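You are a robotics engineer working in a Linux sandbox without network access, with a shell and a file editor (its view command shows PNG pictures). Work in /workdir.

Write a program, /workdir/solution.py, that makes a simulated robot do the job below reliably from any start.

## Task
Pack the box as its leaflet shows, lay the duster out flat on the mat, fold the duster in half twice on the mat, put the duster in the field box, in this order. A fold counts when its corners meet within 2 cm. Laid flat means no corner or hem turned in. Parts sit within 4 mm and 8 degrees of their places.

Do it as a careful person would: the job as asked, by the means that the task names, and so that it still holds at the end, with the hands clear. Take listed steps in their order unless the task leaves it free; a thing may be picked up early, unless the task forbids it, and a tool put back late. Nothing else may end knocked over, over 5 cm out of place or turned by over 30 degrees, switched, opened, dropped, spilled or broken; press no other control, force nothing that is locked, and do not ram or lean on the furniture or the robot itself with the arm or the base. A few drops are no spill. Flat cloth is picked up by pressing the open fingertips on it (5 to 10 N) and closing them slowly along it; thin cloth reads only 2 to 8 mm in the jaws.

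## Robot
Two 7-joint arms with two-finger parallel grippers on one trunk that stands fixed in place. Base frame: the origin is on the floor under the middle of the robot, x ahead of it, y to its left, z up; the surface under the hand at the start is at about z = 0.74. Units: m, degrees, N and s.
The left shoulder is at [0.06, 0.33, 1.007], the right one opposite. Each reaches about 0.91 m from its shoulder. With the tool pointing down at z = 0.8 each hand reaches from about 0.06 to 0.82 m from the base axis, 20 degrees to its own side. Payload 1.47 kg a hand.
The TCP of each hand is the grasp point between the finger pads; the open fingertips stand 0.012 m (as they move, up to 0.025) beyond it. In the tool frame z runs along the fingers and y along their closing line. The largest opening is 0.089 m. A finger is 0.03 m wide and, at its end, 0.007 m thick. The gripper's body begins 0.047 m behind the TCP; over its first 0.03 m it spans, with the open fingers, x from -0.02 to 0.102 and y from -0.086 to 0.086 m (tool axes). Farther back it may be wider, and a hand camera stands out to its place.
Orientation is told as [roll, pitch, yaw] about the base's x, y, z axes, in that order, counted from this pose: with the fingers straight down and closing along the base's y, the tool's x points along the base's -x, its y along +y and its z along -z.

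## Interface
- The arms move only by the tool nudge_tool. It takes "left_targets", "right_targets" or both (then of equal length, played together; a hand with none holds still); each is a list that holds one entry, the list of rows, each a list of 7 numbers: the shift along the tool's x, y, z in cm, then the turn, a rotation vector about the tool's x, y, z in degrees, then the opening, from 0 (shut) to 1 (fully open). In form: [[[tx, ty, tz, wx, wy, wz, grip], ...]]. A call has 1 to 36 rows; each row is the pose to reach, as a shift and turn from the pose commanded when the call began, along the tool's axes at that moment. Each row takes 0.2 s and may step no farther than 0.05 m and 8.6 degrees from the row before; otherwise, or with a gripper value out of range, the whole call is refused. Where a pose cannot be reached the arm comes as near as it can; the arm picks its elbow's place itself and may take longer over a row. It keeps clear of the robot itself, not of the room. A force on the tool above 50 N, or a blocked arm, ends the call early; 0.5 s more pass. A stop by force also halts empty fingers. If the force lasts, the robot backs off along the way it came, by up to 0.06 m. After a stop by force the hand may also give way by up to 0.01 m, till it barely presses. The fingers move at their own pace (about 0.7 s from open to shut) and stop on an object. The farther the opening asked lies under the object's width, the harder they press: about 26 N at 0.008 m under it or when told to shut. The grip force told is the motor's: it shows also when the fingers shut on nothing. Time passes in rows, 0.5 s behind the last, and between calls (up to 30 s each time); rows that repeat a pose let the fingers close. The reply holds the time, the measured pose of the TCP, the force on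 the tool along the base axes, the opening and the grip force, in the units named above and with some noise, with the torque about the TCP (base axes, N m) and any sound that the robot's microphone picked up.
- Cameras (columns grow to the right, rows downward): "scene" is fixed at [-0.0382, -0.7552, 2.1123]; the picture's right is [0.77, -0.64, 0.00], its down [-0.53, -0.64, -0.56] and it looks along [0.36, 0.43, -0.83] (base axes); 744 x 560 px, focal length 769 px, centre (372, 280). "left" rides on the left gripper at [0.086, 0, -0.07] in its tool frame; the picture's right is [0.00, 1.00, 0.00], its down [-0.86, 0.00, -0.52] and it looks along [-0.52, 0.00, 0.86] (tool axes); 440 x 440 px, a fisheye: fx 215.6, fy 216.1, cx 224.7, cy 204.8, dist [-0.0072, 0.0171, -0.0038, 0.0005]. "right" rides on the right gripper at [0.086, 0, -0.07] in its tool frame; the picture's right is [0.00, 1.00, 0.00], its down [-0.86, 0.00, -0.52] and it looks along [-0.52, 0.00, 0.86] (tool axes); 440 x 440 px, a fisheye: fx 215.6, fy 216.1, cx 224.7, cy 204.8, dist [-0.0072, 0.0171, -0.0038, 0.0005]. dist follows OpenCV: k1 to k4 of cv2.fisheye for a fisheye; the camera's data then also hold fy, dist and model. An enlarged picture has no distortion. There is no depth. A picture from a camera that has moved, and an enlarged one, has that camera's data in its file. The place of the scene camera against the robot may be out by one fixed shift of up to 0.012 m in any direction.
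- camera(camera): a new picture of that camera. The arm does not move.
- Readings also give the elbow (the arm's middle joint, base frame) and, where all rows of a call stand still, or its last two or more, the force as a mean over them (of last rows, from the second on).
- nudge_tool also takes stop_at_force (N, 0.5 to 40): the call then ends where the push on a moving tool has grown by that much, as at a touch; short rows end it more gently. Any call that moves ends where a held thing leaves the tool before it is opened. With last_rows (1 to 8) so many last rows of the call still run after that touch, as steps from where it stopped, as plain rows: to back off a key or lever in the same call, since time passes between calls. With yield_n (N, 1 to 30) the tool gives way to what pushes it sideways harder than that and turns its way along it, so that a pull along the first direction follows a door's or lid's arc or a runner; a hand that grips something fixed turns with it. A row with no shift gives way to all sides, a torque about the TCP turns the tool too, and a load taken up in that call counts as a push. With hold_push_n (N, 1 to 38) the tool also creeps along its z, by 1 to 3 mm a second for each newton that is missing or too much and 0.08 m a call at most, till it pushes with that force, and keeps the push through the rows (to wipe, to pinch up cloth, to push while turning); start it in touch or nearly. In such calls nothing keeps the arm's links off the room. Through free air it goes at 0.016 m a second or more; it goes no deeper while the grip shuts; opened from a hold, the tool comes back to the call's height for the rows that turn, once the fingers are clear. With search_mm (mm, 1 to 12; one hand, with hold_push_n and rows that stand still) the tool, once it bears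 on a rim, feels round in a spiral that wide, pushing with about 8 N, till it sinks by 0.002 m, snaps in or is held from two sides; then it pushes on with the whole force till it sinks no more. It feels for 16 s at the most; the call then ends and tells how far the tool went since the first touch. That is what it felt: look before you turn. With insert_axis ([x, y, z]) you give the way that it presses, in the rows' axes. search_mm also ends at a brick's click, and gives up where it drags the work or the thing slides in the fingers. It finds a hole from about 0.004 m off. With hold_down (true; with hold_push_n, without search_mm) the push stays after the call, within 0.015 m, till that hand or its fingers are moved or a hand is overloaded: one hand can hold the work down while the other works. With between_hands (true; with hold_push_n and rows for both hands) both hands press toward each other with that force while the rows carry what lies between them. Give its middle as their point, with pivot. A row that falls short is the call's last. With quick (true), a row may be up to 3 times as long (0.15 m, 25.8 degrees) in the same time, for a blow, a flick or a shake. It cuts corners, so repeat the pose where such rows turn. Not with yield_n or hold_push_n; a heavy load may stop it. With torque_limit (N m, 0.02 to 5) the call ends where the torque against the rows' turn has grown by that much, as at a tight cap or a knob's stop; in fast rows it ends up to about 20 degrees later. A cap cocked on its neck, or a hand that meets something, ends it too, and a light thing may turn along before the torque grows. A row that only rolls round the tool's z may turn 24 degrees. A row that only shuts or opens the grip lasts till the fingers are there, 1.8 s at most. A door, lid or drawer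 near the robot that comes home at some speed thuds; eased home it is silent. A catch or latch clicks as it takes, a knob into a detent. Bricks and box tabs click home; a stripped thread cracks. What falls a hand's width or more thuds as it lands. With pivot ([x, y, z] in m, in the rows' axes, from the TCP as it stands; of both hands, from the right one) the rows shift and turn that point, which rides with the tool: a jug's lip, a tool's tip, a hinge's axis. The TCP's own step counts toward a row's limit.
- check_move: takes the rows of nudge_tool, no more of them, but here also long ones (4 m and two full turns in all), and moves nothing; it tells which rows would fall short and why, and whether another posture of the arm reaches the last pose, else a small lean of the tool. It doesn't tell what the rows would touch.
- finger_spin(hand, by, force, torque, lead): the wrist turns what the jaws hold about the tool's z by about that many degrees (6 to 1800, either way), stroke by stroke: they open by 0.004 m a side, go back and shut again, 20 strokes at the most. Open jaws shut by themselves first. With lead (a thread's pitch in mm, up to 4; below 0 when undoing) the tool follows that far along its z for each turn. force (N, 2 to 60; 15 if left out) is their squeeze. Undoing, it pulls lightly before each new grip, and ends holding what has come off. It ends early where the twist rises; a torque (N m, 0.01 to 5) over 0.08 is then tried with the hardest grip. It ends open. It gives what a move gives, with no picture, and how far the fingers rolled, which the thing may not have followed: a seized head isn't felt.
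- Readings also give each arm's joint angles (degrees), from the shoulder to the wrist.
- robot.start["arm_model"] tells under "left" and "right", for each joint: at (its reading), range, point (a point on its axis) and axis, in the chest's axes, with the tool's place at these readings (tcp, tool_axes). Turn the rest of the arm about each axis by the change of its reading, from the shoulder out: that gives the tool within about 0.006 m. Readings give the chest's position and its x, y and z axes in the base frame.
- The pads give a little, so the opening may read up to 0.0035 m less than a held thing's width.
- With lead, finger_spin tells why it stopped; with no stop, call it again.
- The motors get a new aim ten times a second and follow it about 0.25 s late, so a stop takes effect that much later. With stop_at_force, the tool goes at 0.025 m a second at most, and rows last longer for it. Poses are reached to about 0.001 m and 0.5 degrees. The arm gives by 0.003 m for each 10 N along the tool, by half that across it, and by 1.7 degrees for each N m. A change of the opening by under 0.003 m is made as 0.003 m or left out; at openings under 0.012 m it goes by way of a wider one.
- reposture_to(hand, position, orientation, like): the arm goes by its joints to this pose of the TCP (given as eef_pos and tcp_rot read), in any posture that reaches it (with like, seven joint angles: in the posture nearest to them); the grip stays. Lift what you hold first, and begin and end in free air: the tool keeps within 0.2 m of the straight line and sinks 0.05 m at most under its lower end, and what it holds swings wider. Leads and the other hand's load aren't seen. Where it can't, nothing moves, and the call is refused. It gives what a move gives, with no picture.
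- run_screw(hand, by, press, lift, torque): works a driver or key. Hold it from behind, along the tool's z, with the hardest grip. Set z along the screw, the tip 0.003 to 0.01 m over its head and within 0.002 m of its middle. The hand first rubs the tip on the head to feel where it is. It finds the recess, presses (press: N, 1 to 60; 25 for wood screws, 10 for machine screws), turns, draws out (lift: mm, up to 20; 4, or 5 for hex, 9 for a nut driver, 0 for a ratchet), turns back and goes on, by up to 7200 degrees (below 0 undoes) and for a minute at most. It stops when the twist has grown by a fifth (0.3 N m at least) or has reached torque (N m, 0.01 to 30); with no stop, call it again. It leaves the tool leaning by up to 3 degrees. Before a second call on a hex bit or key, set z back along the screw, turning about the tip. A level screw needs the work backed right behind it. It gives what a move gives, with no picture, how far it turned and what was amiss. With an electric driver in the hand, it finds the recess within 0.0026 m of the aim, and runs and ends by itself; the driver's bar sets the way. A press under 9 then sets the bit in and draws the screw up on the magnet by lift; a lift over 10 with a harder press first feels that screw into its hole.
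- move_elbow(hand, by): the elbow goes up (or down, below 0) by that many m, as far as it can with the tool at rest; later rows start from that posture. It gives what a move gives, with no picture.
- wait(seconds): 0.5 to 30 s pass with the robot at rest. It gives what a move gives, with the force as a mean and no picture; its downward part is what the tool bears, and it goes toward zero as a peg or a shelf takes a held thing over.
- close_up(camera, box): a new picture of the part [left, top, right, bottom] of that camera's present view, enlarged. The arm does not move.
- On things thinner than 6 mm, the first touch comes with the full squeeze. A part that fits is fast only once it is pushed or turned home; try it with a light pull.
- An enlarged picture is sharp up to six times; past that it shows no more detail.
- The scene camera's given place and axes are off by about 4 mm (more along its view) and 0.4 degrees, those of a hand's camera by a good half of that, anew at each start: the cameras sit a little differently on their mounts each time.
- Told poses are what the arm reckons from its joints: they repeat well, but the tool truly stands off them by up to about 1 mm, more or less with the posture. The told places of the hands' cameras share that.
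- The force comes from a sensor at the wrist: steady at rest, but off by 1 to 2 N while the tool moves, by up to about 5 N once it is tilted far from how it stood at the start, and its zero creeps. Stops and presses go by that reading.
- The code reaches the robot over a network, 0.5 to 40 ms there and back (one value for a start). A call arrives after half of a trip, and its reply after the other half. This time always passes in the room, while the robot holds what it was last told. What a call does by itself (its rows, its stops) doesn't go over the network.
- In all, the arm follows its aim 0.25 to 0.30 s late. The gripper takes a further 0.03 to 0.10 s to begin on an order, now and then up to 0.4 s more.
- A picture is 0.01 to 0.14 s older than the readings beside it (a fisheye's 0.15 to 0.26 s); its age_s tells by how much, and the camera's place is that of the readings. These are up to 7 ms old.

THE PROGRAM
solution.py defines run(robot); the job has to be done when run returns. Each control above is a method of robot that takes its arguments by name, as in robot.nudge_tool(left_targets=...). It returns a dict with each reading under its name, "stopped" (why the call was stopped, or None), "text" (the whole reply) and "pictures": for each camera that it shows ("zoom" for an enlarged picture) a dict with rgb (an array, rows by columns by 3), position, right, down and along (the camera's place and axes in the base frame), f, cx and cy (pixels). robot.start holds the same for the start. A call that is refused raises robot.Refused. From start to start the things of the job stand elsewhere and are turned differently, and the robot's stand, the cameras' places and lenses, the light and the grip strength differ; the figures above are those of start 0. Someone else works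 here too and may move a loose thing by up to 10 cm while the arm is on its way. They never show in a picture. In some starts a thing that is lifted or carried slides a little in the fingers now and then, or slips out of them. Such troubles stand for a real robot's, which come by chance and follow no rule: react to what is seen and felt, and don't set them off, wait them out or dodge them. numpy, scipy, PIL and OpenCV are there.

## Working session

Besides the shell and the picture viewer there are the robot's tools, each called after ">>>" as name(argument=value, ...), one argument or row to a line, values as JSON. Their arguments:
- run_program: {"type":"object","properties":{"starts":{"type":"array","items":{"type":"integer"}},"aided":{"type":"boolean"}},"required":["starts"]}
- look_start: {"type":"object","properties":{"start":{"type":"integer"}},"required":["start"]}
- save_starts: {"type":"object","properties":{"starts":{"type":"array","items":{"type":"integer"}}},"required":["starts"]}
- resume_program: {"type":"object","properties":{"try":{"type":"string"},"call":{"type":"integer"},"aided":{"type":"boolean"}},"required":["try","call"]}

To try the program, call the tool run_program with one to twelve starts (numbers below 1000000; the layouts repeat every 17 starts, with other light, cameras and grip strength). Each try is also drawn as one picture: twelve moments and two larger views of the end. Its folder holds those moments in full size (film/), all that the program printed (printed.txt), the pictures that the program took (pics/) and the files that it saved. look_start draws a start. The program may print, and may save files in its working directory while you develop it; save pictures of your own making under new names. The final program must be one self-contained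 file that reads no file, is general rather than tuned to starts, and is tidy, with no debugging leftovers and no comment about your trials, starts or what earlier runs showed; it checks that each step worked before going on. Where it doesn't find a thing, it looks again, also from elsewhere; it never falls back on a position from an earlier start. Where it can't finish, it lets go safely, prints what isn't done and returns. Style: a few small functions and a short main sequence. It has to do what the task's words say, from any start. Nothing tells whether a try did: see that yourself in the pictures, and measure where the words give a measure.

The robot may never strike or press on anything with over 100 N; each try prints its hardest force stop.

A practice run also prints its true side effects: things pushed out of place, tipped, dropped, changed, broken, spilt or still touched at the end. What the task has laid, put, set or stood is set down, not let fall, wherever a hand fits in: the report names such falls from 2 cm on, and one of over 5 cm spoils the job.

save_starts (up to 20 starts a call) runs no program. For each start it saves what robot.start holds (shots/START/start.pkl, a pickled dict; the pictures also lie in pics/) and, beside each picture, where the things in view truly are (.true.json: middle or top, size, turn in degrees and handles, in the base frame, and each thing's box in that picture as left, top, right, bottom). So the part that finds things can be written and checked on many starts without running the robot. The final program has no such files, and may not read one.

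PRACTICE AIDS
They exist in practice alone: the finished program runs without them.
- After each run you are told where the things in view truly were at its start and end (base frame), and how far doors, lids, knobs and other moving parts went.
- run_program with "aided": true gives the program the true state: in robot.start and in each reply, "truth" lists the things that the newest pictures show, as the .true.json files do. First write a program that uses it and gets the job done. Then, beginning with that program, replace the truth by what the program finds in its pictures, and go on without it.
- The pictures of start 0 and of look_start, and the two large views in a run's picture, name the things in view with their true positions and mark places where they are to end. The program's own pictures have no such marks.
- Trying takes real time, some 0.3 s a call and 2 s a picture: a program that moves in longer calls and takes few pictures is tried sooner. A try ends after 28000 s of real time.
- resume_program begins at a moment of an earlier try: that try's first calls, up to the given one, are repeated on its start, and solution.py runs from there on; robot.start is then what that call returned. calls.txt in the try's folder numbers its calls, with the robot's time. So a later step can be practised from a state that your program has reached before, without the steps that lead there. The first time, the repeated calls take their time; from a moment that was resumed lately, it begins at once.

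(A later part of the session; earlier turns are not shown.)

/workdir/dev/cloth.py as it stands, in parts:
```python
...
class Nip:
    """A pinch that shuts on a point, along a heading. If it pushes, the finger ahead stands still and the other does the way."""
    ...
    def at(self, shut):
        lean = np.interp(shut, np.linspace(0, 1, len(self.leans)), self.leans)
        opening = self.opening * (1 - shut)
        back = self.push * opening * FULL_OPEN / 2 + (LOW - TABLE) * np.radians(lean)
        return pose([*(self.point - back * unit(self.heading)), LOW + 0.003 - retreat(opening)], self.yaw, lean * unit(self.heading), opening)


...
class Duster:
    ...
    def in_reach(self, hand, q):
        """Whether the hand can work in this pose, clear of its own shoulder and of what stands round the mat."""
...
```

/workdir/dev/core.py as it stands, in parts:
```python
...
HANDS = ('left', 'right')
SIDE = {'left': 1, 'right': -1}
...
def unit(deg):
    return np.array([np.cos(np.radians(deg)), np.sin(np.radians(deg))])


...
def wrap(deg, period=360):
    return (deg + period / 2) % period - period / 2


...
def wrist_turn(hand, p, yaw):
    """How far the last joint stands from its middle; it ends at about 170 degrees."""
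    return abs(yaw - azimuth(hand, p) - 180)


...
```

```bash
cd /workdir && grep -B2 -A3 -E "blocked|passed its limit|short by|out of reach" runs/029_start*/log.txt | cut -c1-330 | sed 's/runs.029_//' | head -60; sed -n '/^def fit_box/,/^def fit_held/p' dev/models.py; sed -n 1,37p dev/fit.py
```

```text
start14/log.txt-    ~~~~~~~~~~^^^^^^^^^^^^^^^^^^^^^^^^^^^^^^^^^^^^^^^^^^^^^^^^^^
start14/log.txt-  File "solution.py", line 482, in touch
start14/log.txt:    raise Trouble('the place is out of reach')
start14/log.txt:<run_path>.Trouble: the place is out of reach
start14/log.txt-
--
start16/log.txt-  [1414s sim 199.7] 6 rows l [0.2373, 0.1686, 0.7677] [0.7, 0.0, -134.7] F [0.0, 0.0, 0.1] w 0.0357 e [-0.02, 0.3, 1.29] | r [0.2352, -0.1112, 0.7657] [-0.6, 0.1, 134.9] F [1.4, 0.7, 4.1] w 0.036 e [-0.03, -0.26, 1.28]
start16/log.txt-  [1423s sim 201.5] 5 rows l [0.2367, 0.1688, 0.769] [0.7, 0.0, -134.8] F [0.1, 0.0, -0.2] w 0.0357 e [-0.02, 0.3, 1.29] | r [0.2235, -0.1229, 0.7662] [-0.1, 0.0, 134.9] F [-0.1, 0.3, 0.5] w 0.0357 e [-0.02, -0.28, 1.29]
start16/log.txt:  NOTE ['stops so far: 1', "stopped in row 5 (right hand): the arm was blocked (arm near the robot's body); the commanded pose is now the measured one"]
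start16/log.txt-short {'left': (array([  0.237,   0.169,   0.769, 225.2  ,   0.497,  -0.493,   0.4  ]), array([  0.237,   0.169,   0.77 , 225.3  ,   0.498,  -0.492,   0.4  ])), 'right': (array([  0.224,  -0.123,   0.766, 134.9  ,   0.071,   0.071,   0.4  ]), array([  0.218,  -0.129,   0.768, 134.901,   0.496,   0.353,  
start16/log.txt-  [1428s sim 203.2] 2 rows l [0.2362, 0.1693, 0.8589] [0.7, 0.0, -134.8] F [0.1, 0.2, -0.2] w 0.0357 e [-0.13, 0.34, 1.24] | r [0.2244, -0.1237, 0.8555] [-0.1, -0.1, 134.9] F [-0.1, 0.0, 0.1] w 0.0357 e [-0.13, -0.32, 1.24]
start16/log.txt-  NOTE ['stops so far: 1']
--
start16/log.txt-  NOTE ['stops so far: 1']
start16/log.txt-  [1635s sim 251.3] 4 rows l [0.2365, 0.17, 0.77] [-0.9, 0.1, 45.1] F [0.0, -0.2, -0.1] w 0.0357 e [-0.03, 0.31, 1.29] | r [0.2208, -0.1278, 0.767] [0.0, 0.0, -45.4] F [0.1, 0.2, 0.1] w 0.0357 e [-0.01, -0.29, 1.29]
start16/log.txt:  NOTE ['stops so far: 2', "stopped in row 4 (left hand): the arm was blocked (arm near the robot's body); the commanded pose is now the measured one"]
start16/log.txt-short {'left': (array([ 0.236,  0.17 ,  0.77 , 45.101,  0.567, -0.706,  0.4  ]), array([ 0.237,  0.17 ,  0.77 , 45.201,  0.639, -0.776,  0.4  ])), 'right': (array([  0.221,  -0.128,   0.767, 314.6  ,   0.   ,   0.   ,   0.4  ]), array([  0.221,  -0.128,   0.768, 314.7  ,   0.142,   0.141,   0.4  ]))}
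start16/log.txt-  [1639s sim 252.4] 2 rows l [0.2358, 0.1705, 0.8594] [-0.9, 0.1, 45.2] F [-0.1, 0.0, -0.2] w 0.0357 e [-0.13, 0.34, 1.23] | r [0.2201, -0.1281, 0.8571] [0.1, 0.0, -45.4] F [0.0, 0.0, -0.1] w 0.0357 e [-0.12, -0.34, 1.25]
start16/log.txt-  NOTE ['stops so far: 2']
--
start16/log.txt-  NOTE ['stops so far: 2']
start16/log.txt-  [1669s sim 264.9] 14 rows l [0.5018, 0.0637, 1.1198] [0.0, -0.1, -89.9] F [0.0, 0.0, -0.1] w 0.0886 e [0.11, 0.13, 1.22] | r [0.2338, -0.1074, 0.756] [-0.3, 0.2, 129.1] F [0.3, 0.9, 2.4] w 0.0833 e [-0.19, -0.17, 1.05]
start16/log.txt:  NOTE ["right hand out of reach, approached as far as the arm can: row 12 (row 12: the arm would meet the robot's body; short by 0.002 m and 0.0 degrees)", 'stops so far: 2']
start16/log.txt-  [1671s sim 265.6] 2 rows l [0.5018, 0.0637, 1.1198] [0.0, -0.1, -89.9] F [0.0, 0.0, -0.1] w 0.0886 e [0.11, 0.13, 1.22] | r [0.2337, -0.1075, 0.7559] [-0.2, 0.2, 129.1] F [-0.1, 0.1, 0.1] w 0.0889 e [-0.19, -0.17, 1.05]
start16/log.txt:  NOTE ["right hand out of reach, approached as far as the arm can: row 1 (row 1: the arm would meet the robot's body; short by 0.045 m and 0.0 degrees)", 'stops so far: 2']
start16/log.txt-short {'right': (array([  0.234,  -0.107,   0.756, 129.1  ,   0.281,  -0.029,   1.   ]), array([  0.234,  -0.107,   0.846, 129.101,   0.359,   0.034,   1.   ]))}
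start16/log.txt-  [1675s sim 266.9] 8 rows l [0.5101, 0.0673, 1.0873] [0.0, 0.2, -107.6] F [0.0, 0.0, 0.0] w 0.0777 e [0.11, 0.13, 1.23] | r [0.2337, -0.1077, 0.7574] [-0.1, 0.2, 129.0] F [-1.2, -0.9, 5.3] w 0.0788 e [-0.18, -0.17, 1.05]
start16/log.txt:  NOTE ["right hand out of reach, approached as far as the arm can: row 1 (row 1: the arm would meet the robot's body; short by 0.041 m and 11.0 degrees)", 'stops so far: 2']
start16/log.txt-short {'left': (array([  0.51 ,   0.067,   1.087, 252.4  ,   0.06 ,   0.191,   0.   ]), array([  0.568,   0.094,   0.857, 129.104,   0.   ,   0.   ,   0.   ])), 'right': (array([  0.234,  -0.108,   0.757, 129.   ,   0.204,  -0.092,   0.   ]), array([  0.547,  -0.112,   0.857, 219.104,   0.   ,   0.   ,  
start16/log.txt-TROUBLE a hand was stopped on its way
start16/log.txt-  [1682s sim 268.1] 8 rows l [0.5017, 0.0768, 1.0494] [0.1, 0.0, -107.7] F [-0.1, -0.1, -0.1] w 0.0 e [0.09, 0.12, 1.22] | r [0.2344, -0.1067, 0.7655] [-0.1, 0.0, 129.0] F [-3.0, -2.4, 26.1] w 0.0399 e [-0.19, -0.17, 1.05]
start16/log.txt:  NOTE ["right hand out of reach, approached as far as the arm can: row 1 (row 1: the arm would meet the robot's body; short by 0.027 m and 0.0 degrees)", 'stops so far: 2']
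start16/log.txt-short {'left': (array([  0.502,   0.077,   1.049, 252.3  ,   0.095,  -0.03 ,   0.   ]), array([  0.45 ,   0.14 ,   0.784, 252.4  ,   0.   ,   0.   ,   0.   ])), 'right': (array([  0.234,  -0.107,   0.765, 129.   ,   0.078,   0.063,   0.   ]), array([  0.45 ,  -0.08 ,   0.784, 129.   ,   0.   ,   0.   ,  
start16/log.txt-  [1689s sim 270.1] 1 rows l [0.5021, 0.0767, 1.0492] [0.0, 0.0, -107.7] F [-0.1, -0.1, -0.2] w 0.0147 e [0.09, 0.12, 1.22] | r [0.2352, -0.1055, 0.7668] [-0.1, -0.2, 129.0] F [-0.1, 0.1, 0.2] w 0.0549 e [-0.18, -0.17, 1.05]
start16/log.txt-  NOTE ['stops so far: 2']
start16/log.txt-  [1691s sim 270.9] 4 rows l [0.5018, 0.0771, 1.0718] [0.0, 0.0, -107.7] F [-0.1, -0.1, -0.4] w 0.0147 e [0.09, 0.13, 1.23] | r [0.2348, -0.1067, 0.7686] [-0.1, -0.1, 129.0] F [0.0, 0.0, 0.1] w 0.0549 e [-0.18, -0.17, 1.05]
start16/log.txt:  NOTE ["right hand out of reach, approached as far as the arm can: row 1 (row 1: the arm would meet the robot's body; short by 0.009 m and 0.0 degrees)", 'stops so far: 2']
start16/log.txt-short {'left': (array([  0.502,   0.077,   1.072, 252.3  ,   0.   ,   0.   ,   0.17 ]), array([  0.502,   0.077,   1.139, 252.3  ,   0.   ,   0.   ,   0.17 ])), 'right': (array([  0.235,  -0.107,   0.769, 129.   ,   0.015,   0.141,   0.62 ]), array([  0.235,  -0.105,   0.857, 129.   ,  -0.048,   0.218,  
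start16/log.txt-  [1693s sim 271.6] 5 rows l [0.5023, 0.0745, 1.0809] [0.1, 0.0, -103.9] F [-0.1, 0.1, -0.1] w 0.0301 e [0.09, 0.13, 1.23] | r [0.2347, -0.1068, 0.7695] [-0.1, -0.1, 129.0] F [-0.1, 0.0, 0.0] w 0.0616 e [-0.18, -0.17, 1.05]
start16/log.txt:  NOTE ["right hand out of reach, approached as far as the arm can: row 1 (row 1: the arm would meet the robot's body; short by 0.08 m and 10.0 degrees)", 'stops so far: 2']
start16/log.txt-short {'left': (array([  0.502,   0.074,   1.081, 256.1  ,   0.097,  -0.024,   1.   ]), array([  0.502,   0.064,   1.12 , 270.   ,   0.   ,   0.   ,   1.   ])), 'right': (array([  0.235,  -0.107,   0.769, 129.   ,   0.015,   0.141,   1.   ]), array([  0.42 ,  -0.356,   1.02 , 180.   ,   0.   ,   0.   ,  
start16/log.txt-  picture TRUTH [[0.521, -0.203, 0.745], [0.512, 0.095, 0.752], [0.183, 0.1, 0.66], [0.186, -0.16, 0.709]] open 0.79 top 0.761
start16/log.txt-REPORT failed 272 s share 0.739 off 108 gaps [17, 12, 81, 123] true [14, -2, 64, 76] 0.79 0.761
--
start2/log.txt-widths {'left': 0.0084, 'right': 0.0029}
start2/log.txt-  [1427s sim 216.3] 24 rows l [0.2583, 0.0728, 0.7696] [-0.3, -0.1, -80.7] F [0.4, 0.7, 2.9] w 0.0067 e [0.08, 0.29, 1.3] | r [0.2746, -0.0403, 0.7683] [-5.1, -0.1, 144.8] F [0.2, 0.0, 0.1] w 0.0029 e [-0.06, -0.18, 1.23]
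start2/log.txt:  NOTE ['stops so far: 1, the hardest at 50 N', 'stopped in row 2 (left hand): the force on the tool passed its limit at 50 N (the readings are from after the stop); the commanded pose is now the mea']
start2/log.txt-short {'left': (array([  0.258,   0.073,   0.77 , 279.3  ,  -0.28 ,  -0.147,   0.   ]), array([  0.61 ,   0.135,   0.776, 279.2  ,   0.   ,   0.   ,   0.   ])), 'right': (array([  0.275,  -0.04 ,   0.768, 144.796,   2.858,   4.225,   0.   ]), array([ 0.632,  0.022,  0.776, 54.7  ,  0.   ,  0.   ,  0.   ])
start2/log.txt-Traceback (most recent call last):
start2/log.txt-  File "solution.py", line 814, in run
--
start8/log.txt-    ~~~~~~~~~~^^^^^^^^^^^^^^^^^^^^^^^^^^^^^^^^^^^^^^^^^^^^^^^^^^
start8/log.txt-  File "solution.py", line 482, in touch
start8/log.txt:    raise Trouble('the place is out of reach')
start8/log.txt:<run_path>.Trouble: the place is out of reach
start8/log.txt-
--
start9/log.txt-    ~~~~~~~~~~^^^^^^^^^^^^^^^^^^^^^^^^^^^^^^^^^^^^^^^^^^^^^^^^^^
start9/log.txt-  File "solution.py", line 482, in touch
start9/log.txt:    raise Trouble('the place is out of reach')
def fit_box(pics, box, stages, calibrate=False):
    """The box's place, the share of its outlines that the pictures show there and, if asked, the error of the camera's mount."""
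    def arrange(numbers, pic):
        return remounted(pic, numbers[3:]) if calibrate else pic, moved(box, [*numbers[:2], 0], [0, 0, numbers[2]])
    numbers, share = fit_edges(pics, stages, arrange, [0.02, 0.02, 5] + calibrate * [0.003, 0.003, 0.003, 0.25, 0.25, 0.25], 0.003)
    return arrange(numbers, pics[0])[1], share, numbers[3:]


def find_box(pic, centre):
    """The place of the box, from its wooden bay and the dark foam beside that, or None."""
    middle, angle, size = level_view(pic, Plan(centre, 0.35, TABLE + BOX[2], 0.002), likeness(pic, 'wood'))
    if (abs(np.sort(size) - BAY) > 0.03).any():
        return None
    guesses = [moved(frame(*middle, angle + 90 * (size[0] > size[1]) + turn), [-BAY_X, 0, 0]) for turn in (0, 180)]
    stages = [(reach, RIM + FOAM) for reach in (0.015, 0.006, 0.003)]
    box, share, _ = max((fit_box([pic], guess, stages) for guess in guesses), key=lambda fit: fit[1])
    return box if share > 0.3 else None


def find_mat(pic, centre):
    """The middle of the mat, which is bluer and darker than the table, or None."""
    r, g, b = cv2.split(cv2.GaussianBlur(np.float32(pic['rgb']), (0, 0), 1.5))
    plan, blueness = Plan(centre, (0.4, 0.5), res=0.002), (b - r) / (r + g + b + 15)
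    pale = (r + g + b) > np.percentile(r + g + b, 85)
    middle, angle, size = level_view(pic, plan, (blueness > np.median(blueness[pale]) + 0.025) & (abs(2 * g - r - b) < 0.12 * g) & (g > 0.3 * g[pale].mean()))
    return middle if (abs(np.sort(size) - MAT) < 0.03).all() else None


def fit_held(pic, kind, place):


# ---------------------------------------------------------------- seeing rigid things

EDGE = 0.12
# Colours as (hue, spread of the hue, least saturation).
HUES = {'red': (3, 9, 0.45), 'orange': (17.5, 7, 0.36), 'brown': (31, 8, 0.32), 'wood': (34, 9, 0.33), 'amber': (38, 8, 0.33),
        'yellow': (49, 8, 0.4), 'green': (143, 28, 0.24), 'blue': (216, 18, 0.22)}


def likeness(pic, colour):
    """How much each pixel looks like a colour, from 0 to 1."""
    if colour not in pic:
        hue, saturation, value = cv2.split(cv2.cvtColor(cv2.GaussianBlur(np.float32(pic['rgb']), (0, 0), 0.7), cv2.COLOR_RGB2HSV))
        if colour in HUES:
            middle, spread, least = HUES[colour]
            like = np.exp(-(wrap(hue - middle) / spread) ** 4) * (4 * saturation / least - 3)
        elif colour == 'steel':
            # Bluish like the mat, but narrow and brighter than anything bluish around it.
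            bluish = value * (abs(hue - 222) < 30) * (saturation > 0.05)
            around = ndimage.grey_opening(bluish, int(0.055 * pic['f'] / (pic['position'][2] - TABLE)))
            like = 7 * (bluish - np.maximum(around, 0.45 * np.percentile(value, 90))) / (value + 1) - 0.5
        elif colour in ('pale', 'grey', 'dull'):
            like = {'pale': 3.5, 'grey': 4, 'dull': 5}[colour] - 10 * saturation
        else:
            like = {'black': 4.7, 'dark': 5.8}[colour] - 8 * value / np.percentile(value, 90)
        pic[colour] = np.float32(np.clip(like, 0, 1))
    return pic[colour]


def colour_gains(pic):
    """The factors that take the camera's colour cast out, by the pale table in a picture."""
    least = pic['rgb'].min(2)
    white = np.median(pic['rgb'][(least >= np.percentile(least, 70)) & (least <= np.percentile(least, 95))], 0)
    return np.float32(white.mean() / white)
```

```bash
cd /workdir && cat > dev/t_reach.py <<'EOF'
import sys
src=''.join(open('/workdir/dev/'+f).read() for f in ('core.py','see.py','cloth.py'))
exec(src)
for My in (0.024,0.074,0.124):
    d=Duster(None,[0.482,My])
    print('My',My)
    for ang in (-15,0,15,75,90,105):
        row=''
        for dy in (-0.03,0,0.03):
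            for x in np.arange(0.40,0.58,0.01):
                c=np.array([x,d.y+dy])
                line = 55 + wrap(ang - 55, 180)
                ends = {h: c + SIDE[h] * (0.205 - 0.014) * unit(line) for h in HANDS}
                nips = {h: Nip(ends[h], line + 90, line + 180) for h in HANDS}
                alt=False
                if not d.in_reach('left', nips['left'].at(0)):
                    nips['left'] = Nip(ends['left'], line + 90, line); alt=True
                ok={h:d.in_reach(h,nips[h].at(0)) and wrist_turn(h,ends[h],nips[h].yaw)<168 for h in HANDS}
                row+= ('a' if alt else '.') if all(ok.values()) else 'L' if ok['right'] else 'R' if ok['left'] else 'B'
            row+='  '
        print(f'{ang:4d}',row)
EOF
python3 dev/t_reach.py; for s in 14 8 9 6 11 13 15 2; do grep -B1 '^REPORT' runs/029_start$s/log.txt | grep -o 'TRUTH.*]]' | tail -1; grep '^REPORT' -B3 runs/029_start$s/log.txt | grep -o 'TRUTH.*]]' | tail -1; done | uniq
```

```text
My 0.024
 -15 ........LLLLLLLLLL  ........aaLLLLLLLL  ........aaaLLLLLLL  
   0 R.......aaaLLLLLLL  R.......aaaaLLLLLL  R.......aaaaaLLLLL  
  15 ........aaaaaaLLLL  ........aaaaaaLLLL  ........aaaaaaLLLL  
  75 ..................  ..................  ..................  
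  90 ..................  ..................  ..................  
 105 ..................  ..................  ..................  
My 0.074
 -15 ........aaLLLLLLLL  ........aaaLLLLLLL  ........LLLLLLLLLL  
   0 R.......aaaaLLLLLL  R.......aaaaaLLLLL  R.......aaaaaaLLLL  
  15 ........aaaaaaLLLL  ........aaaaaaLLLL  ........aaaaaaLLLL  
  75 ..................  ..................  ..................  
  90 ..................  ..................  ..................  
 105 ..................  ..................  ..................  
My 0.124
 -15 ........aLLLLLLLLL  ........LLLLLLLLLL  ........LLLLLLLLLL  
   0 R.......aaaaaaLLLL  R.......aaaaaaaLLL  R.......aaaaaaaaLL  
  15 ........aaaaaaLLLL  ........aaaaaaLLLL  ........aaaaaaLLLL  
  75 ..................  ..................  ..................  
  90 ..................  ..................  ..................  
 105 ..................  ..................  ..................  
TRUTH [[0.264, -0.119, 0.741], [0.263, 0.198, 0.741], [0.679, 0.208, 0.741], [0.678, -0.107, 0.751]]
TRUTH [[0.271, -0.068, 0.745], [0.276, 0.249, 0.747], [0.69, 0.245, 0.741], [0.678, -0.059, 0.756]]
TRUTH [[0.259, 0.168, 0.741], [0.274, -0.141, 0.741], [0.676, -0.126, 0.748], [0.67, 0.183, 0.745]]
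TRUTH [[0.363, 0.227, 0.751], [0.676, 0.225, 0.741], [0.684, -0.19, 0.741], [0.372, -0.186, 0.757]]
TRUTH [[0.364, 0.239, 0.752], [0.677, 0.233, 0.741], [0.678, -0.182, 0.744], [0.366, -0.171, 0.756]]
TRUTH [[0.244, 0.198, 0.747], [0.556, 0.22, 0.741], [0.584, -0.196, 0.741], [0.274, -0.205, 0.757]]
TRUTH [[0.297, 0.237, 0.744], [0.61, 0.209, 0.753], [0.591, -0.202, 0.741], [0.279, -0.172, 0.756]]
TRUTH [[0.383, 0.335, 0.748], [0.694, 0.312, 0.753], [0.684, -0.095, 0.747], [0.369, -0.078, 0.741]]
```

```bash
cd /workdir && cat > dev/folds.py <<'EOF'
import sys,glob,re,ast,numpy as np
def table(path):
    out=[]; along=0
    for l in open(path):
        if l.startswith('MEASURE'):
            m=re.match(r'MEASURE \[(.*?)\] \[(.*?)\] (\S+) stray (\S+)',l); size=[float(v) for v in m[2].split()]; along=float(m[3]); stray=float(m[4]); cen=[float(v) for v in m[1].split()]
        if l.startswith('corners'):
            name=l.split()[1]; C=np.array(ast.literal_eval(l[l.index('[['):]))
            D=np.linalg.norm(C[:,None]-C,axis=2)
            a=np.radians(along if name!='stowed' else 90); A=np.array([[np.cos(a),np.sin(a)],[-np.sin(a),np.cos(a)]])
            U=np.c_[C[:,:2]@A.T,C[:,2]]*1000
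            if D.max()>0.2:
                pr=[(i,j) for i in range(4) for j in range(i+1,4) if D[i,j]<0.1]
                s=' '.join(str((U[j]-U[i] if C[j,2]>C[i,2] else U[i]-U[j]).round().astype(int).tolist()).replace(' ','') for i,j in sorted(pr,key=lambda p:C[p[0],0]))
                out.append(f'{name}1 {size[0]*1000:.0f}x{size[1]*1000:.0f} s{stray*1000:.0f} a{along:.0f} {s}')
            else:
                R=(U-[*U.mean(0)[:2],741]).round().astype(int)
                out.append(f'{name} {size[0]*1000:.0f}x{size[1]*1000:.0f} s{stray*1000:.0f} max {D.max()*1000:.0f} '+str(R.tolist()).replace(' ',''))
    return out
for run in sys.argv[1:]:
    for d in sorted(glob.glob(f'/workdir/runs/{run}_start*'),key=lambda d:int(d.split('start')[-1])):
        try: t=table(d+'/log.txt')
        except Exception as e: t=[repr(e)]
        if t: print(d.split('/')[-1].replace('start',''),' | '.join(t))
EOF
python3 dev/folds.py 029 $(seq -f '%03g' 30 54) | cut -c1-230
```

```text
029_2 UnboundLocalError("cannot access local variable 'size' where it is not associated with a value")
029_6 UnboundLocalError("cannot access local variable 'size' where it is not associated with a value")
029_11 UnboundLocalError("cannot access local variable 'size' where it is not associated with a value")
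029_13 UnboundLocalError("cannot access local variable 'size' where it is not associated with a value")
029_15 UnboundLocalError("cannot access local variable 'size' where it is not associated with a value")
030_4 UnboundLocalError("cannot access local variable 'size' where it is not associated with a value")
032_4 UnboundLocalError("cannot access local variable 'size' where it is not associated with a value")
033_4 UnboundLocalError("cannot access local variable 'size' where it is not associated with a value")
034_4 UnboundLocalError("cannot access local variable 'size' where it is not associated with a value")
035_4 UnboundLocalError("cannot access local variable 'size' where it is not associated with a value")
036_4 UnboundLocalError("cannot access local variable 'size' where it is not associated with a value")
037_4 UnboundLocalError("cannot access local variable 'size' where it is not associated with a value")
038_13 UnboundLocalError("cannot access local variable 'size' where it is not associated with a value")
039_4 UnboundLocalError("cannot access local variable 'size' where it is not associated with a value")
042_4 UnboundLocalError("cannot access local variable 'size' where it is not associated with a value")
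044_4 UnboundLocalError("cannot access local variable 'size' where it is not associated with a value")
045_4 UnboundLocalError("cannot access local variable 'size' where it is not associated with a value")
046_4 UnboundLocalError("cannot access local variable 'size' where it is not associated with a value")
047_4 UnboundLocalError("cannot access local variable 'size' where it is not associated with a value")
049_4 UnboundLocalError("cannot access local variable 'size' where it is not associated with a value")
051_4 UnboundLocalError("cannot access local variable 'size' where it is not associated with a value")
054_4 fold1 417x157 s3 a20 [-7,-5,4] [-4,-3,3] | fold 211x160 s5 max 20 [[4,-10,8],[6,4,8],[-7,5,0],[-3,1,3]]
```

```bash
cd /workdir && sed -i 's/out=\[\]; along=0/out=[]; along=15; size=[0,0]; stray=0/' dev/folds.py && python3 dev/folds.py 029 $(seq -f '%03g' 30 54) | cut -c1-250
```

```text
029_2 fold1 0x0 s0 a15 [-8,-2,5] [-15,1,14]
029_6 fold1 0x0 s0 a15 [-5,-1,0] [-7,1,3] | fold 0x0 s0 max 24 [[-3,-3,0],[-8,-4,1],[6,1,9],[5,6,19]] | stowed 0x0 s0 max 77 [[34,-6,6],[30,-4,9],[-40,8,14],[-24,2,15]]
029_11 fold1 0x0 s0 a15 [-7,-4,15] [-9,-2,6] | fold 0x0 s0 max 34 [[0,-10,0],[-7,-11,1],[17,-1,5],[-10,21,9]] | stowed 0x0 s0 max 34 [[5,-10,6],[0,-11,10],[5,0,19],[-10,20,14]]
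029_13 fold1 0x0 s0 a15 [7,-6,3] [10,25,3] | fold 0x0 s0 max 36 [[-4,-12,0],[10,12,0],[3,-14,4],[-9,15,21]] | stowed 0x0 s0 max 49 [[8,-15,6],[13,13,10],[5,-11,14],[-27,12,27]]
029_15 fold1 0x0 s0 a15 [-8,-1,0] [-14,2,16] | fold 0x0 s0 max 34 [[-7,-5,0],[-15,-5,7],[19,4,7],[3,7,15]] | stowed 0x0 s0 max 55 [[24,-4,6],[12,-6,17],[-8,4,21],[-28,6,25]]
030_4 fold 0x0 s0 max 38 [[7,-5,0],[3,-7,2],[8,-6,4],[-19,18,15]]
032_4 fold 0x0 s0 max 36 [[8,-1,0],[4,-4,1],[7,14,7],[-19,-8,20]]
033_4 fold 0x0 s0 max 25 [[6,-4,0],[2,-7,1],[4,12,3],[-11,-1,17]]
034_4 fold 0x0 s0 max 34 [[-6,13,0],[-15,8,0],[13,-12,0],[7,-10,9]]
035_4 fold 0x0 s0 max 14 [[3,1,0],[-2,-3,3],[5,5,3],[-5,-2,9]]
036_4 fold 0x0 s0 max 34 [[-3,-5,0],[-9,-9,3],[18,12,0],[-6,1,16]] | turned 0x0 s0 max 33 [[3,-6,1],[2,-11,4],[4,21,0],[-10,-4,16]] | wall 0x0 s0 max 41 [[5,-5,25],[9,-3,33],[-9,3,14],[-5,4,55]] | off 0x0 s0 max 30 [[3,-4,22],[2,-6,27],[1,15,6],[-5,-
037_4 fold 0x0 s0 max 28 [[-1,2,0],[-6,-2,1],[15,4,0],[-8,-4,14]] | stowed 0x0 s0 max 28 [[6,-2,6],[2,-4,9],[8,6,9],[-16,0,22]]
038_13 fold1 0x0 s0 a15 [-5,-2,0] [-3,-2,5] | fold 0x0 s0 max 33 [[-5,0,0],[-9,-5,1],[19,4,1],[-5,2,24]] | stowed 0x0 s0 max 60 [[27,2,6],[15,-1,9],[-10,3,25],[-32,-3,13]]
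039_4 fold 0x0 s0 max 184 [[32,-7,0],[5,-54,1],[1,-60,0],[-37,120,1]]
042_4 fold 0x0 s0 max 44 [[17,10,6],[0,2,10],[-18,-18,0],[1,6,8]]
044_4 fold1 0x0 s0 a15 [29,13,0] [28,50,0] [57,62,0]
045_4 fold 0x0 s0 max 51 [[22,2,0],[6,-10,6],[-29,1,0],[1,7,3]]
046_4 fold 0x0 s0 max 58 [[29,24,0],[-2,-1,7],[-16,-13,0],[-11,-9,11]]
047_4 fold 0x0 s0 max 24 [[10,-1,6],[-7,-9,10],[-8,1,0],[5,9,2]]
049_4 fold 0x0 s0 max 31 [[11,4,2],[0,-1,8],[-16,-12,0],[4,9,0]]
051_4 fold 0x0 s0 max 22 [[5,-10,0],[0,-3,3],[-5,2,0],[0,12,0]]
054_4 fold1 417x157 s3 a20 [-7,-5,4] [-4,-3,3] | fold 211x160 s5 max 20 [[4,-10,8],[6,4,8],[-7,5,0],[-3,1,3]]
```

```bash
cd /workdir && for r in 030 032 034 035 036 039 042 045 046 047 049 051; do echo "#### $r"; awk '/^CAP = /{p=1} /^_run = run/{p=0} p' runs/${r}_start4/solution.py | grep -vE "^\s*(note|show|side|meet|resumed|arms = Arms|CAP|def run|$)" | cut -c1-200 | head -${N:-16}; done | head -190
```

```text
#### 030
def fold2(d, rect, deep, lap, raised, ldepth):
    arms = d.arms
    along = wrap(rect.angle, 180)
    strip = Rect(*rect.centre, along, *rect.size)
    u, v = strip.axes
    left = tip_nip(strip.at(-1, 1) - 0.011 * v, along, 270, ldepth)
    right = tip_nip(strip.at(-1, -1) + (lap - 0.015) * v, along, 90, deep, 0.62)
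    d.touch({'left': left.at(0), 'right': right.at(0)}, 6)
    arms.send({'right': [arms.now('right')] * 2}, hold_push_n=5, hold_down=True)
    d.rub({'left': left}, np.r_[np.linspace(0.1, 1, 10), 1], 8)
    q = arms.now('left')
    at = lambda f, i, z: pose([*(left.point + f * u - i * v), LOW + z], q[3])
    arms.move({'left': [at(0.005, 0.005, 0.025), at(*raised)]}, step=0.015)
    d.rub({'right': right}, np.r_[np.linspace(0.15, 1, 7), 1], 3)
    ways = {}
    for h, nip in (('left', left), ('right', right)):
#### 032
def aim(point, yaw, lean=(0, 0), grip=0.0, offset=(0, 0)):
    """The pose that puts the fingertips (or a point this far beside their middle, in tool axes) at a point."""
    return pose(np.asarray(point) - orient(yaw, lean) @ [*offset, 0.024 - retreat(grip)], yaw, lean, grip)
def fold2(d, rect, pin, ryaw, rlean, over):
    arms = d.arms
    along = wrap(rect.angle, 180)
    strip = Rect(*rect.centre, along, *rect.size)
    L, W = strip.size
    at = lambda u, v, z=0: np.array([*(strip.at(-1, -1) + [u, v] @ strip.axes), TABLE + z])
    way = lambda deg, n=1: n * unit(along + deg)
    G, P = np.array([0.014, W - 0.03]), np.array(pin)
    left = tip_nip(at(G[0], W)[:2], along - 90, along + 180, 0.03, 0.5)
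    arms.move({'right': [aim(at(0.0, -0.08, 0.06), along + 70, way(70, 0), 0.75)]}, quick=True)
    d.touch({'left': left.at(0)}, 6)
    d.rub({'left': left}, np.r_[np.linspace(0.1, 1, 10), 1], 6)
    b, n = unit(45), unit(135)
#### 034
def aim(point, yaw, lean=(0, 0), grip=0.0, offset=(0, 0)):
    """The pose that puts the fingertips (or a point this far beside their middle, in tool axes) at a point."""
    return pose(np.asarray(point) - orient(yaw, lean) @ [*offset, 0.024 - retreat(grip)], yaw, lean, grip)
def fold2(d, rect, pin, ryaw, R, ryaw2, delta):
    arms = d.arms
    along = wrap(rect.angle, 180)
    strip = Rect(*rect.centre, along, *rect.size)
    L, W = strip.size
    at = lambda u, v, z=0: np.array([*(strip.at(-1, -1) + [u, v] @ strip.axes), TABLE + z])
    way = lambda deg, n=1: n * unit(along + deg)
    G, P, R = np.array([0.008, W]) + 0.03 * unit(delta - 90), np.array(pin), np.array(R)
    left = Nip(at(*G)[:2], along + delta - 90, along + 180 + delta, 0.5, True)
    arms.move({'right': [aim(at(0.02, -0.03, 0.12), along + 80, way(70, 0), 0.9)]}, quick=True) if 0 else None
    d.touch({'left': left.at(0)}, 6)
    d.rub({'left': left}, np.r_[np.linspace(0.1, 1, 10), 1], 6)
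    b, n = unit(47), unit(137)
#### 035
def aim(point, yaw, lean=(0, 0), grip=0.0, offset=(0, 0)):
    """The pose that puts the fingertips (or a point this far beside their middle, in tool axes) at a point."""
    return pose(np.asarray(point) - orient(yaw, lean) @ [*offset, 0.024 - retreat(grip)], yaw, lean, grip)
def fold2(d, rect, pin, ryaw, slide, delta, alpha):
    arms = d.arms
    along = wrap(rect.angle, 180)
    strip = Rect(*rect.centre, along, *rect.size)
    L, W = strip.size
    at = lambda u, v, z=0: np.array([*(strip.at(-1, -1) + [u, v] @ strip.axes), TABLE + z])
    way = lambda deg, n=1: n * unit(along + deg)
    G, P = np.array([0.008, W]) + 0.03 * unit(delta - 90), np.array(pin)
    left = Nip(at(*G)[:2], along + delta - 90, along + 180 + delta, 0.5, True)
    d.touch({'left': left.at(0)}, 6)
    d.rub({'left': left}, np.r_[np.linspace(0.1, 1, 10), 1], 6)
    b, n = unit(alpha), unit(alpha + 90)
    foot, r = P + b * ((G - P) @ b), (G - P) @ n
#### 036
def aim(point, yaw, lean=(0, 0), grip=0.0, offset=(0, 0)):
    """The pose that puts the fingertips (or a point this far beside their middle, in tool axes) at a point."""
    return pose(np.asarray(point) - orient(yaw, lean) @ [*offset, 0.024 - retreat(grip)], yaw, lean, grip)
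def fold2(d, rect, pin, ryaw, slide, delta, alpha):
    arms = d.arms
    along = wrap(rect.angle, 180)
    strip = Rect(*rect.centre, along, *rect.size)
    L, W = strip.size
    at = lambda u, v, z=0: np.array([*(strip.at(-1, -1) + [u, v] @ strip.axes), TABLE + z])
    way = lambda deg, n=1: n * unit(along + deg)
    G, P = np.array([0.008, W]) + 0.03 * unit(delta - 90), np.array(pin)
    left = Nip(at(*G)[:2], along + delta - 90, along + 180 + delta, 0.5, True)
    d.touch({'left': left.at(0)}, 6)
    d.rub({'left': left}, np.r_[np.linspace(0.1, 1, 10), 1], 6)
    b, n = unit(alpha), unit(alpha + 90)
    foot, r = P + b * ((G - P) @ b), (G - P) @ n
#### 039
    d = Duster(arms, [0.482, 0.024])
    rect, _ = d.measure(np.array([0.44, 0.073]), DUSTER * [1, 0.51])
    for force, opening in PARAMS:
        line = 90 + wrap(rect.angle, 180)
        ends = {h: rect.centre + SIDE[h] * (rect.size[1] / 2 - 0.014) * unit(line) for h in HANDS}
        nips = {h: Nip(ends[h], line + 90, line + 90 + 90 * SIDE[h], opening) for h in HANDS}
        d.pinch(nips, force)
        if all(0.0035 < arms.width(h) < 0.007 for h in HANDS):
            break
        d.unpinch(nips)
        rect, _ = d.measure(rect.centre, rect.size)
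    else:
        return
    yaws = {h: nip.yaw for h, nip in nips.items()}
    way = unit(line + 90)
    width = dist(arms.pos('left')[:2], arms.pos('right')[:2])
#### 042
def fold2(d, rect, lift, opening, force):
    arms = d.arms
    s = Strip(rect)
    u = s.length / 2
    left = Nip(s.at(u, s.width - 0.016), s.along, s.along + 270)
    right = Nip(s.at(u, 0.014), s.along, s.along + 90, opening)
    d.carry({'left': [left.at(0) + 0.09 * UP], 'right': [shifted(right.at(0), s.along - 90, 0.06, 0.09)]}, (), quick=True)
    d.pinch({'left': left}, 7)
    arms.move({'left': [shifted(arms.now('left'), s.along - 90, 0.15 * lift, lift)]}, step=0.02)
    d.touch({'right': right.at(0)}, force)
    d.rub({'right': right}, np.r_[np.linspace(0.1, 1, 10), 1], force)
    yaws = {'left': left.yaw, 'right': right.yaw}
    line, way = s.along + 90, unit(s.along + 180)
    width, centre = dist(left.point, right.point), (left.point + right.point) / 2
    def go(legs, name, hands=HANDS, **k):
        d.carry(d.pair([(centre + t * way, z, line) for t, z in legs], width, yaws), HANDS, **k)
#### 045
def fold2(d, rect, inset, lopen, lforce, legs, opening, hover, press):
    arms = d.arms
    s = Strip(rect)
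    u = s.length / 2
    left = Nip(s.at(u, s.width - inset), s.along, s.along + 270, lopen)
    rq = lambda v, z, grip, lean=0: s.aim(u, v, z, 90, lean, grip)
    d.carry({'left': [left.at(0) + 0.09 * UP], 'right': [rq(-0.02, 0.05, 0.9, 15)]}, (), quick=True)
    d.pinch({'left': left}, lforce)
    for dv, z in legs:
        arms.move({'left': [s.aim(u, s.width - inset + dv, z, 270)], 'right': [rq(-0.02 + dv, 0.05, 0.9, 15)]}, step=0.012)
    if not opening:
        return
    v = dv + 0.016
    d.carry({'right': [rq(v, 0.04, opening), rq(v, hover, opening)]}, ())
    arms.send({'right': [rq(v, hover, opening * t) for t in (0.85, 0.7, 0.55, 0.4, 0.25, 0.1, 0, 0)]})
    def go(legs, name, hands=HANDS, **k):
#### 046
def fold2(d, rect, inset, lopen, lforce, lift, legs, hover, vin):
    arms = d.arms
    s = Strip(rect)
    u = s.length / 2
    left = Nip(s.at(u, s.width - inset), s.along, s.along + 270, lopen)
    rq = lambda v, z, grip, lean=0: s.aim(u, v + vin, z, 90, lean, grip)
    d.carry({'left': [left.at(0) + 0.09 * UP], 'right': [rq(0, 0.08, legs[0][1])]}, (), quick=True)
    d.carry({'right': [rq(0, hover, legs[0][1])]}, ())
    d.pinch({'left': left}, lforce)
    for dv, grip in legs:
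        arms.move({'left': [s.aim(u, s.width - inset + dv, lift, 270)], 'right': [rq(dv, hover, grip)]}, step=0.005)
    arms.send({'right': [rq(dv, hover, grip * t) for t in (0.7, 0.4, 0.1, 0, 0)]})
    def go(legs, name, hands=HANDS, **k):
        d.carry({'left': [s.aim(u - t, s.width - inset + dv, z, 270) for t, z in legs], 'right': [s.aim(u - t, dv + vin, z, 90) for t, z in legs]}, HANDS, **k)
    go([(0, 0.09)], 'half', ['right'], step=0.025)
    C = np.array(truth_of(arms)[0]['own_corners'])
#### 047
def fold2(d, rect, inset, lopen, lforce, lift, legs, hover, vin):
    arms = d.arms
    s = Strip(rect)
    u = s.length / 2
    left = Nip(s.at(u, s.width - inset), s.along, s.along + 270, lopen)
    rq = lambda v, z, grip, lean=0: s.aim(u, v + vin, z, 90, lean, grip)
    d.carry({'left': [left.at(0) + 0.09 * UP], 'right': [rq(0, 0.08, legs[0][1])]}, (), quick=True)
    d.carry({'right': [rq(0, hover, legs[0][1])]}, ())
    d.pinch({'left': left}, lforce)
    for dv, grip in legs:
        arms.move({'left': [s.aim(u, s.width - inset + dv, lift, 270)], 'right': [rq(dv, hover, grip)]}, step=0.005)
    arms.send({'right': [rq(dv, hover, grip * t) for t in (0.7, 0.4, 0.1, 0, 0)]})
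    def go(legs, name, hands=HANDS, **k):
        d.carry({'left': [s.aim(u - t, s.width - inset + dv, z, 270) for t, z in legs], 'right': [s.aim(u - t, dv + vin, z, 90) for t, z in legs]}, HANDS, **k)
    go([(0, 0.09)], 'half', ['right'], step=0.025)
    C = np.array(truth_of(arms)[0]['own_corners'])
#### 049
def fold2(d, rect, inset, rise, lap, opening, force):
    arms = d.arms
    s = Strip(rect)
    u = s.length / 2
    left = Nip(s.at(u, s.width - inset), s.along, s.along + 270, opening)
    out = Nip(s.at(u, -0.024), s.along, s.along + 90, opening)
    right = Nip(s.at(u, lap - 0.015), s.along, s.along + 90, opening)
    d.carry({'left': [left.at(0) + 0.09 * UP], 'right': [out.at(0) + 0.09 * UP]}, (), quick=True)
    d.touch({'right': out.at(0)}, 2.5)
    dz = arms.pos('right')[2] - out.at(0)[2] + rise
    arms.move({'right': [out.at(0) + dz * UP, right.at(0) + dz * UP]}, step=0.005)
    arms.move({'left': [left.at(0) + 0.02 * UP, left.at(0)]})
    nips = {'left': left, 'right': right}
    arms.send({'left': [left.at(0)] * 4, 'right': [arms.now('right')] * 4}, hold_push_n=force)
    d.rub(nips, np.r_[np.linspace(0.1, 1, 10), 1], force)
    def go(legs, name, hands=HANDS, **k):
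#### 051
def fold2(d, rect, inset, rise, lap, opening, force, taut):
    arms = d.arms
```

```bash
cd /workdir && grep -n "leans" dev/x*.py | cut -c1-220 | head; for r in 040 041 043 048 050 052 053; do echo "#### $r $(ls -d runs/${r}_*)"; awk '/^CAP = /{p=1} /^_run = run/{p=0} p' runs/${r}_start*/solution.py | tail -7 | cut -c1-200;  grep -E '^(widths|SIDE|STAGE|TRIAL|TOUCH)' runs/${r}_start*/log.txt | cut -c1-110 | head -8; done; for r in 049 051; do  awk '/^CAP = /{p=1} /^_run = run/{p=0} p' runs/${r}_start*/solution.py | grep -A3 "^def run" | cut -c1-200;  awk '/^CAP = /{p=1} /^_run = run/{p=0} p' runs/${r}_start*/solution.py | tail -4 | cut -c1-200; done
```

```text
dev/x25.py:10:def trial(robot, leans, depth, opening, force, stow=True):
dev/x25.py:17:    nip = Nip(edge + depth * unit(along), along, 90, opening, True, leans)
dev/x3.py:3:def scoop(d, hems, depth, opening, force, leans, steps=10):
dev/x3.py:8:        lean = np.interp(t, [0, 1], leans)
dev/x4.py:8:    """specs: {hand: (point, inward bearing, yaw, depth, opening, leans)}"""
dev/x4.py:12:        p, b, yaw, depth, opening, leans = specs[h]
dev/x4.py:13:        lean = np.interp(t, np.linspace(0, 1, len(leans)), leans)
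dev/x4.py:35:def spec(arms, h, kind, depth, opening, leans):
dev/x4.py:43:        return corner + 0.013 * v, inward, 180 + 90 * SIDE[h], depth, opening, leans
dev/x4.py:44:    return corner, bearing(u + v), 180 + 60 * SIDE[h], depth, opening, leans
#### 040 runs/040_start4
    arms = Arms(robot)
    d = Duster(arms, [0.482, 0.024])
    for p in PARAMS:
        note('SIDE -----', p)
        trial(d, *p)


SIDE ----- (0, 0.045, 0.5, 7, 'cone')
#### 041 runs/041_start4
    arms = Arms(robot)
    d = Duster(arms, [0.482, 0.024])
    for p in PARAMS:
        note('SIDE -----', p)
        trial(d, *p)


SIDE ----- (0, 0.045, 0.5, 7, 'cone')
widths {'left': 0.0052}
SIDE before {'left': 0.0032, 'right': 0.0448} [[0.652, 0.092, 0.743], [0.649, 0.087, 0.747], [0.275, -0.05, 0.
SIDE pinched {'left': 0.0032, 'right': 0.0088} [[0.645, 0.085, 0.743], [0.636, 0.074, 0.748], [0.296, -0.055, 
SIDE half {'left': 0.0032, 'right': 0.004} [[0.618, 0.065, 0.743], [0.609, 0.053, 0.748], [0.329, -0.055, 0.74
SIDE ----- (0.11, 0.02, 0.55, 7, 'scoop')
widths {'right': 0.0027}
SIDE scooped {'left': 0.0888, 'right': 0.0027} [[0.609, 0.091, 0.759], [0.604, 0.079, 0.758], [0.322, -0.06, 0
#### 043 runs/043_start4
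def run(robot):
    resumed(robot)
    arms = Arms(robot)
    d = Duster(arms, [0.482, 0.024])
    fold2(d, Rect(0.4405, 0.072, 20.2, 0.416, 0.157), *PARAMS)


widths {'left': 0.002}
SIDE before {'left': 0.002, 'right': 0.0532} [[0.635, 0.096, 0.744], [0.625, 0.086, 0.748], [0.295, -0.043, 0.
SIDE pinched {'left': 0.002, 'right': 0.004} [[0.63, 0.093, 0.744], [0.613, 0.075, 0.748], [0.315, -0.044, 0.7
SIDE half {'left': 0.002, 'right': 0.004} [[0.606, 0.069, 0.743], [0.578, 0.041, 0.745], [0.37, -0.056, 0.746]
#### 048 runs/048_start4
def run(robot):
    resumed(robot)
    arms = Arms(robot)
    d = Duster(arms, [0.482, 0.024])
    fold2(d, Rect(0.4405, 0.072, 20.2, 0.416, 0.157), *PARAMS)


widths {'left': 0.0044}
SIDE left {'left': 0.0044, 'right': 0.0788} [[0.658, 0.084, 0.744], [0.649, 0.076, 0.748], [0.276, -0.055, 0.7
SIDE d0.0 {'left': 0.002, 'right': 0.0788} [[0.652, 0.086, 0.744], [0.642, 0.078, 0.748], [0.279, -0.055, 0.74
SIDE d0.03 {'left': 0.002, 'right': 0.0788} [[0.635, 0.082, 0.744], [0.624, 0.076, 0.748], [0.299, -0.048, 0.7
SIDE d0.055 {'left': 0.002, 'right': 0.0788} [[0.618, 0.085, 0.744], [0.606, 0.08, 0.748], [0.316, -0.038, 0.7
SIDE before {'left': 0.002, 'right': 0.0484} [[0.617, 0.085, 0.744], [0.606, 0.08, 0.748], [0.317, -0.038, 0.7
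SIDE pinched {'left': 0.002, 'right': 0.006} [[0.606, 0.075, 0.743], [0.587, 0.065, 0.747], [0.329, -0.038, 0.
SIDE half {'left': 0.002, 'right': 0.0044} [[0.569, 0.06, 0.743], [0.55, 0.051, 0.746], [0.371, -0.024, 0.746]
#### 050 runs/050_start4
def run(robot):
    resumed(robot)
    arms = Arms(robot)
    d = Duster(arms, [0.482, 0.024])
    fold2(d, Rect(0.4405, 0.072, 20.2, 0.416, 0.157), *PARAMS)


SIDE out {'left': 0.0448, 'right': 0.0444} [[0.665, 0.075, 0.742], [0.662, 0.071, 0.745], [0.273, -0.073, 0.74
TOUCH 0.7636 [-0.5 -0.8  2.9]
SIDE in {'left': 0.0448, 'right': 0.0444} [[0.665, 0.074, 0.743], [0.66, 0.068, 0.747], [0.275, -0.073, 0.746]
SIDE pressed {'left': 0.0452, 'right': 0.0448} [[0.665, 0.074, 0.743], [0.66, 0.068, 0.747], [0.275, -0.072, 0
SIDE pinched {'left': 0.008, 'right': 0.0032} [[0.649, 0.07, 0.742], [0.644, 0.065, 0.745], [0.292, -0.066, 0.
SIDE hang {'left': 0.002, 'right': 0.0027} [[0.452, -0.004, 0.763], [0.502, 0.005, 0.78], [0.425, -0.02, 0.784
SIDE 0_0.006_0_0 {'left': 0.002, 'right': 0.002} [[0.464, -0.006, 0.765], [0.491, 0.005, 0.774], [0.446, 0.002
TOUCH [-0.1 -0.3 -0.2] [-0.6 -0.2  0.3]
#### 052 runs/052_start4
def run(robot):
    resumed(robot)
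    arms = Arms(robot)
    d = Duster(arms, [0.482, 0.024])
    fold2(d, Rect(0.4405, 0.072, 20.2, 0.416, 0.157), *PARAMS)


TOUCH 0.7636 [-1.  -1.   4.4]
SIDE in {'left': 0.0448, 'right': 0.0444} [[0.664, 0.073, 0.743], [0.66, 0.069, 0.746], [0.275, -0.073, 0.746]
SIDE pinched {'left': 0.0044, 'right': 0.0016} [[0.655, 0.083, 0.744], [0.651, 0.079, 0.747], [0.277, -0.059, 
#### 053 runs/053_start4
def run(robot):
    resumed(robot)
    arms = Arms(robot)
    d = Duster(arms, [0.482, 0.024])
    fold2(d, Rect(0.4405, 0.072, 20.2, 0.416, 0.157), *PARAMS)


widths {'left': 0.004}
SIDE left {'left': 0.004, 'right': 0.0444} [[0.655, 0.084, 0.744], [0.651, 0.079, 0.747], [0.276, -0.056, 0.74
SIDE back {'left': 0.0027, 'right': 0.0444} [[0.643, 0.085, 0.743], [0.638, 0.081, 0.746], [0.285, -0.05, 0.74
TOUCH edge 0.026152510159125064
SIDE in {'left': 0.0027, 'right': 0.0444} [[0.642, 0.085, 0.743], [0.636, 0.081, 0.746], [0.287, -0.049, 0.746
SIDE pinched {'left': 0.0027, 'right': 0.0} [[0.641, 0.085, 0.743], [0.635, 0.08, 0.746], [0.289, -0.049, 0.74
def run(robot):
    resumed(robot)
    arms = Arms(robot)
    d = Duster(arms, [0.482, 0.024])
    d = Duster(arms, [0.482, 0.024])
    fold2(d, Rect(0.4405, 0.072, 20.2, 0.416, 0.157), *PARAMS)


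def run(robot):
    resumed(robot)
    arms = Arms(robot)
    d = Duster(arms, [0.482, 0.024])
    d = Duster(arms, [0.482, 0.024])
    fold2(d, Rect(0.4405, 0.072, 20.2, 0.416, 0.157), *PARAMS)
```

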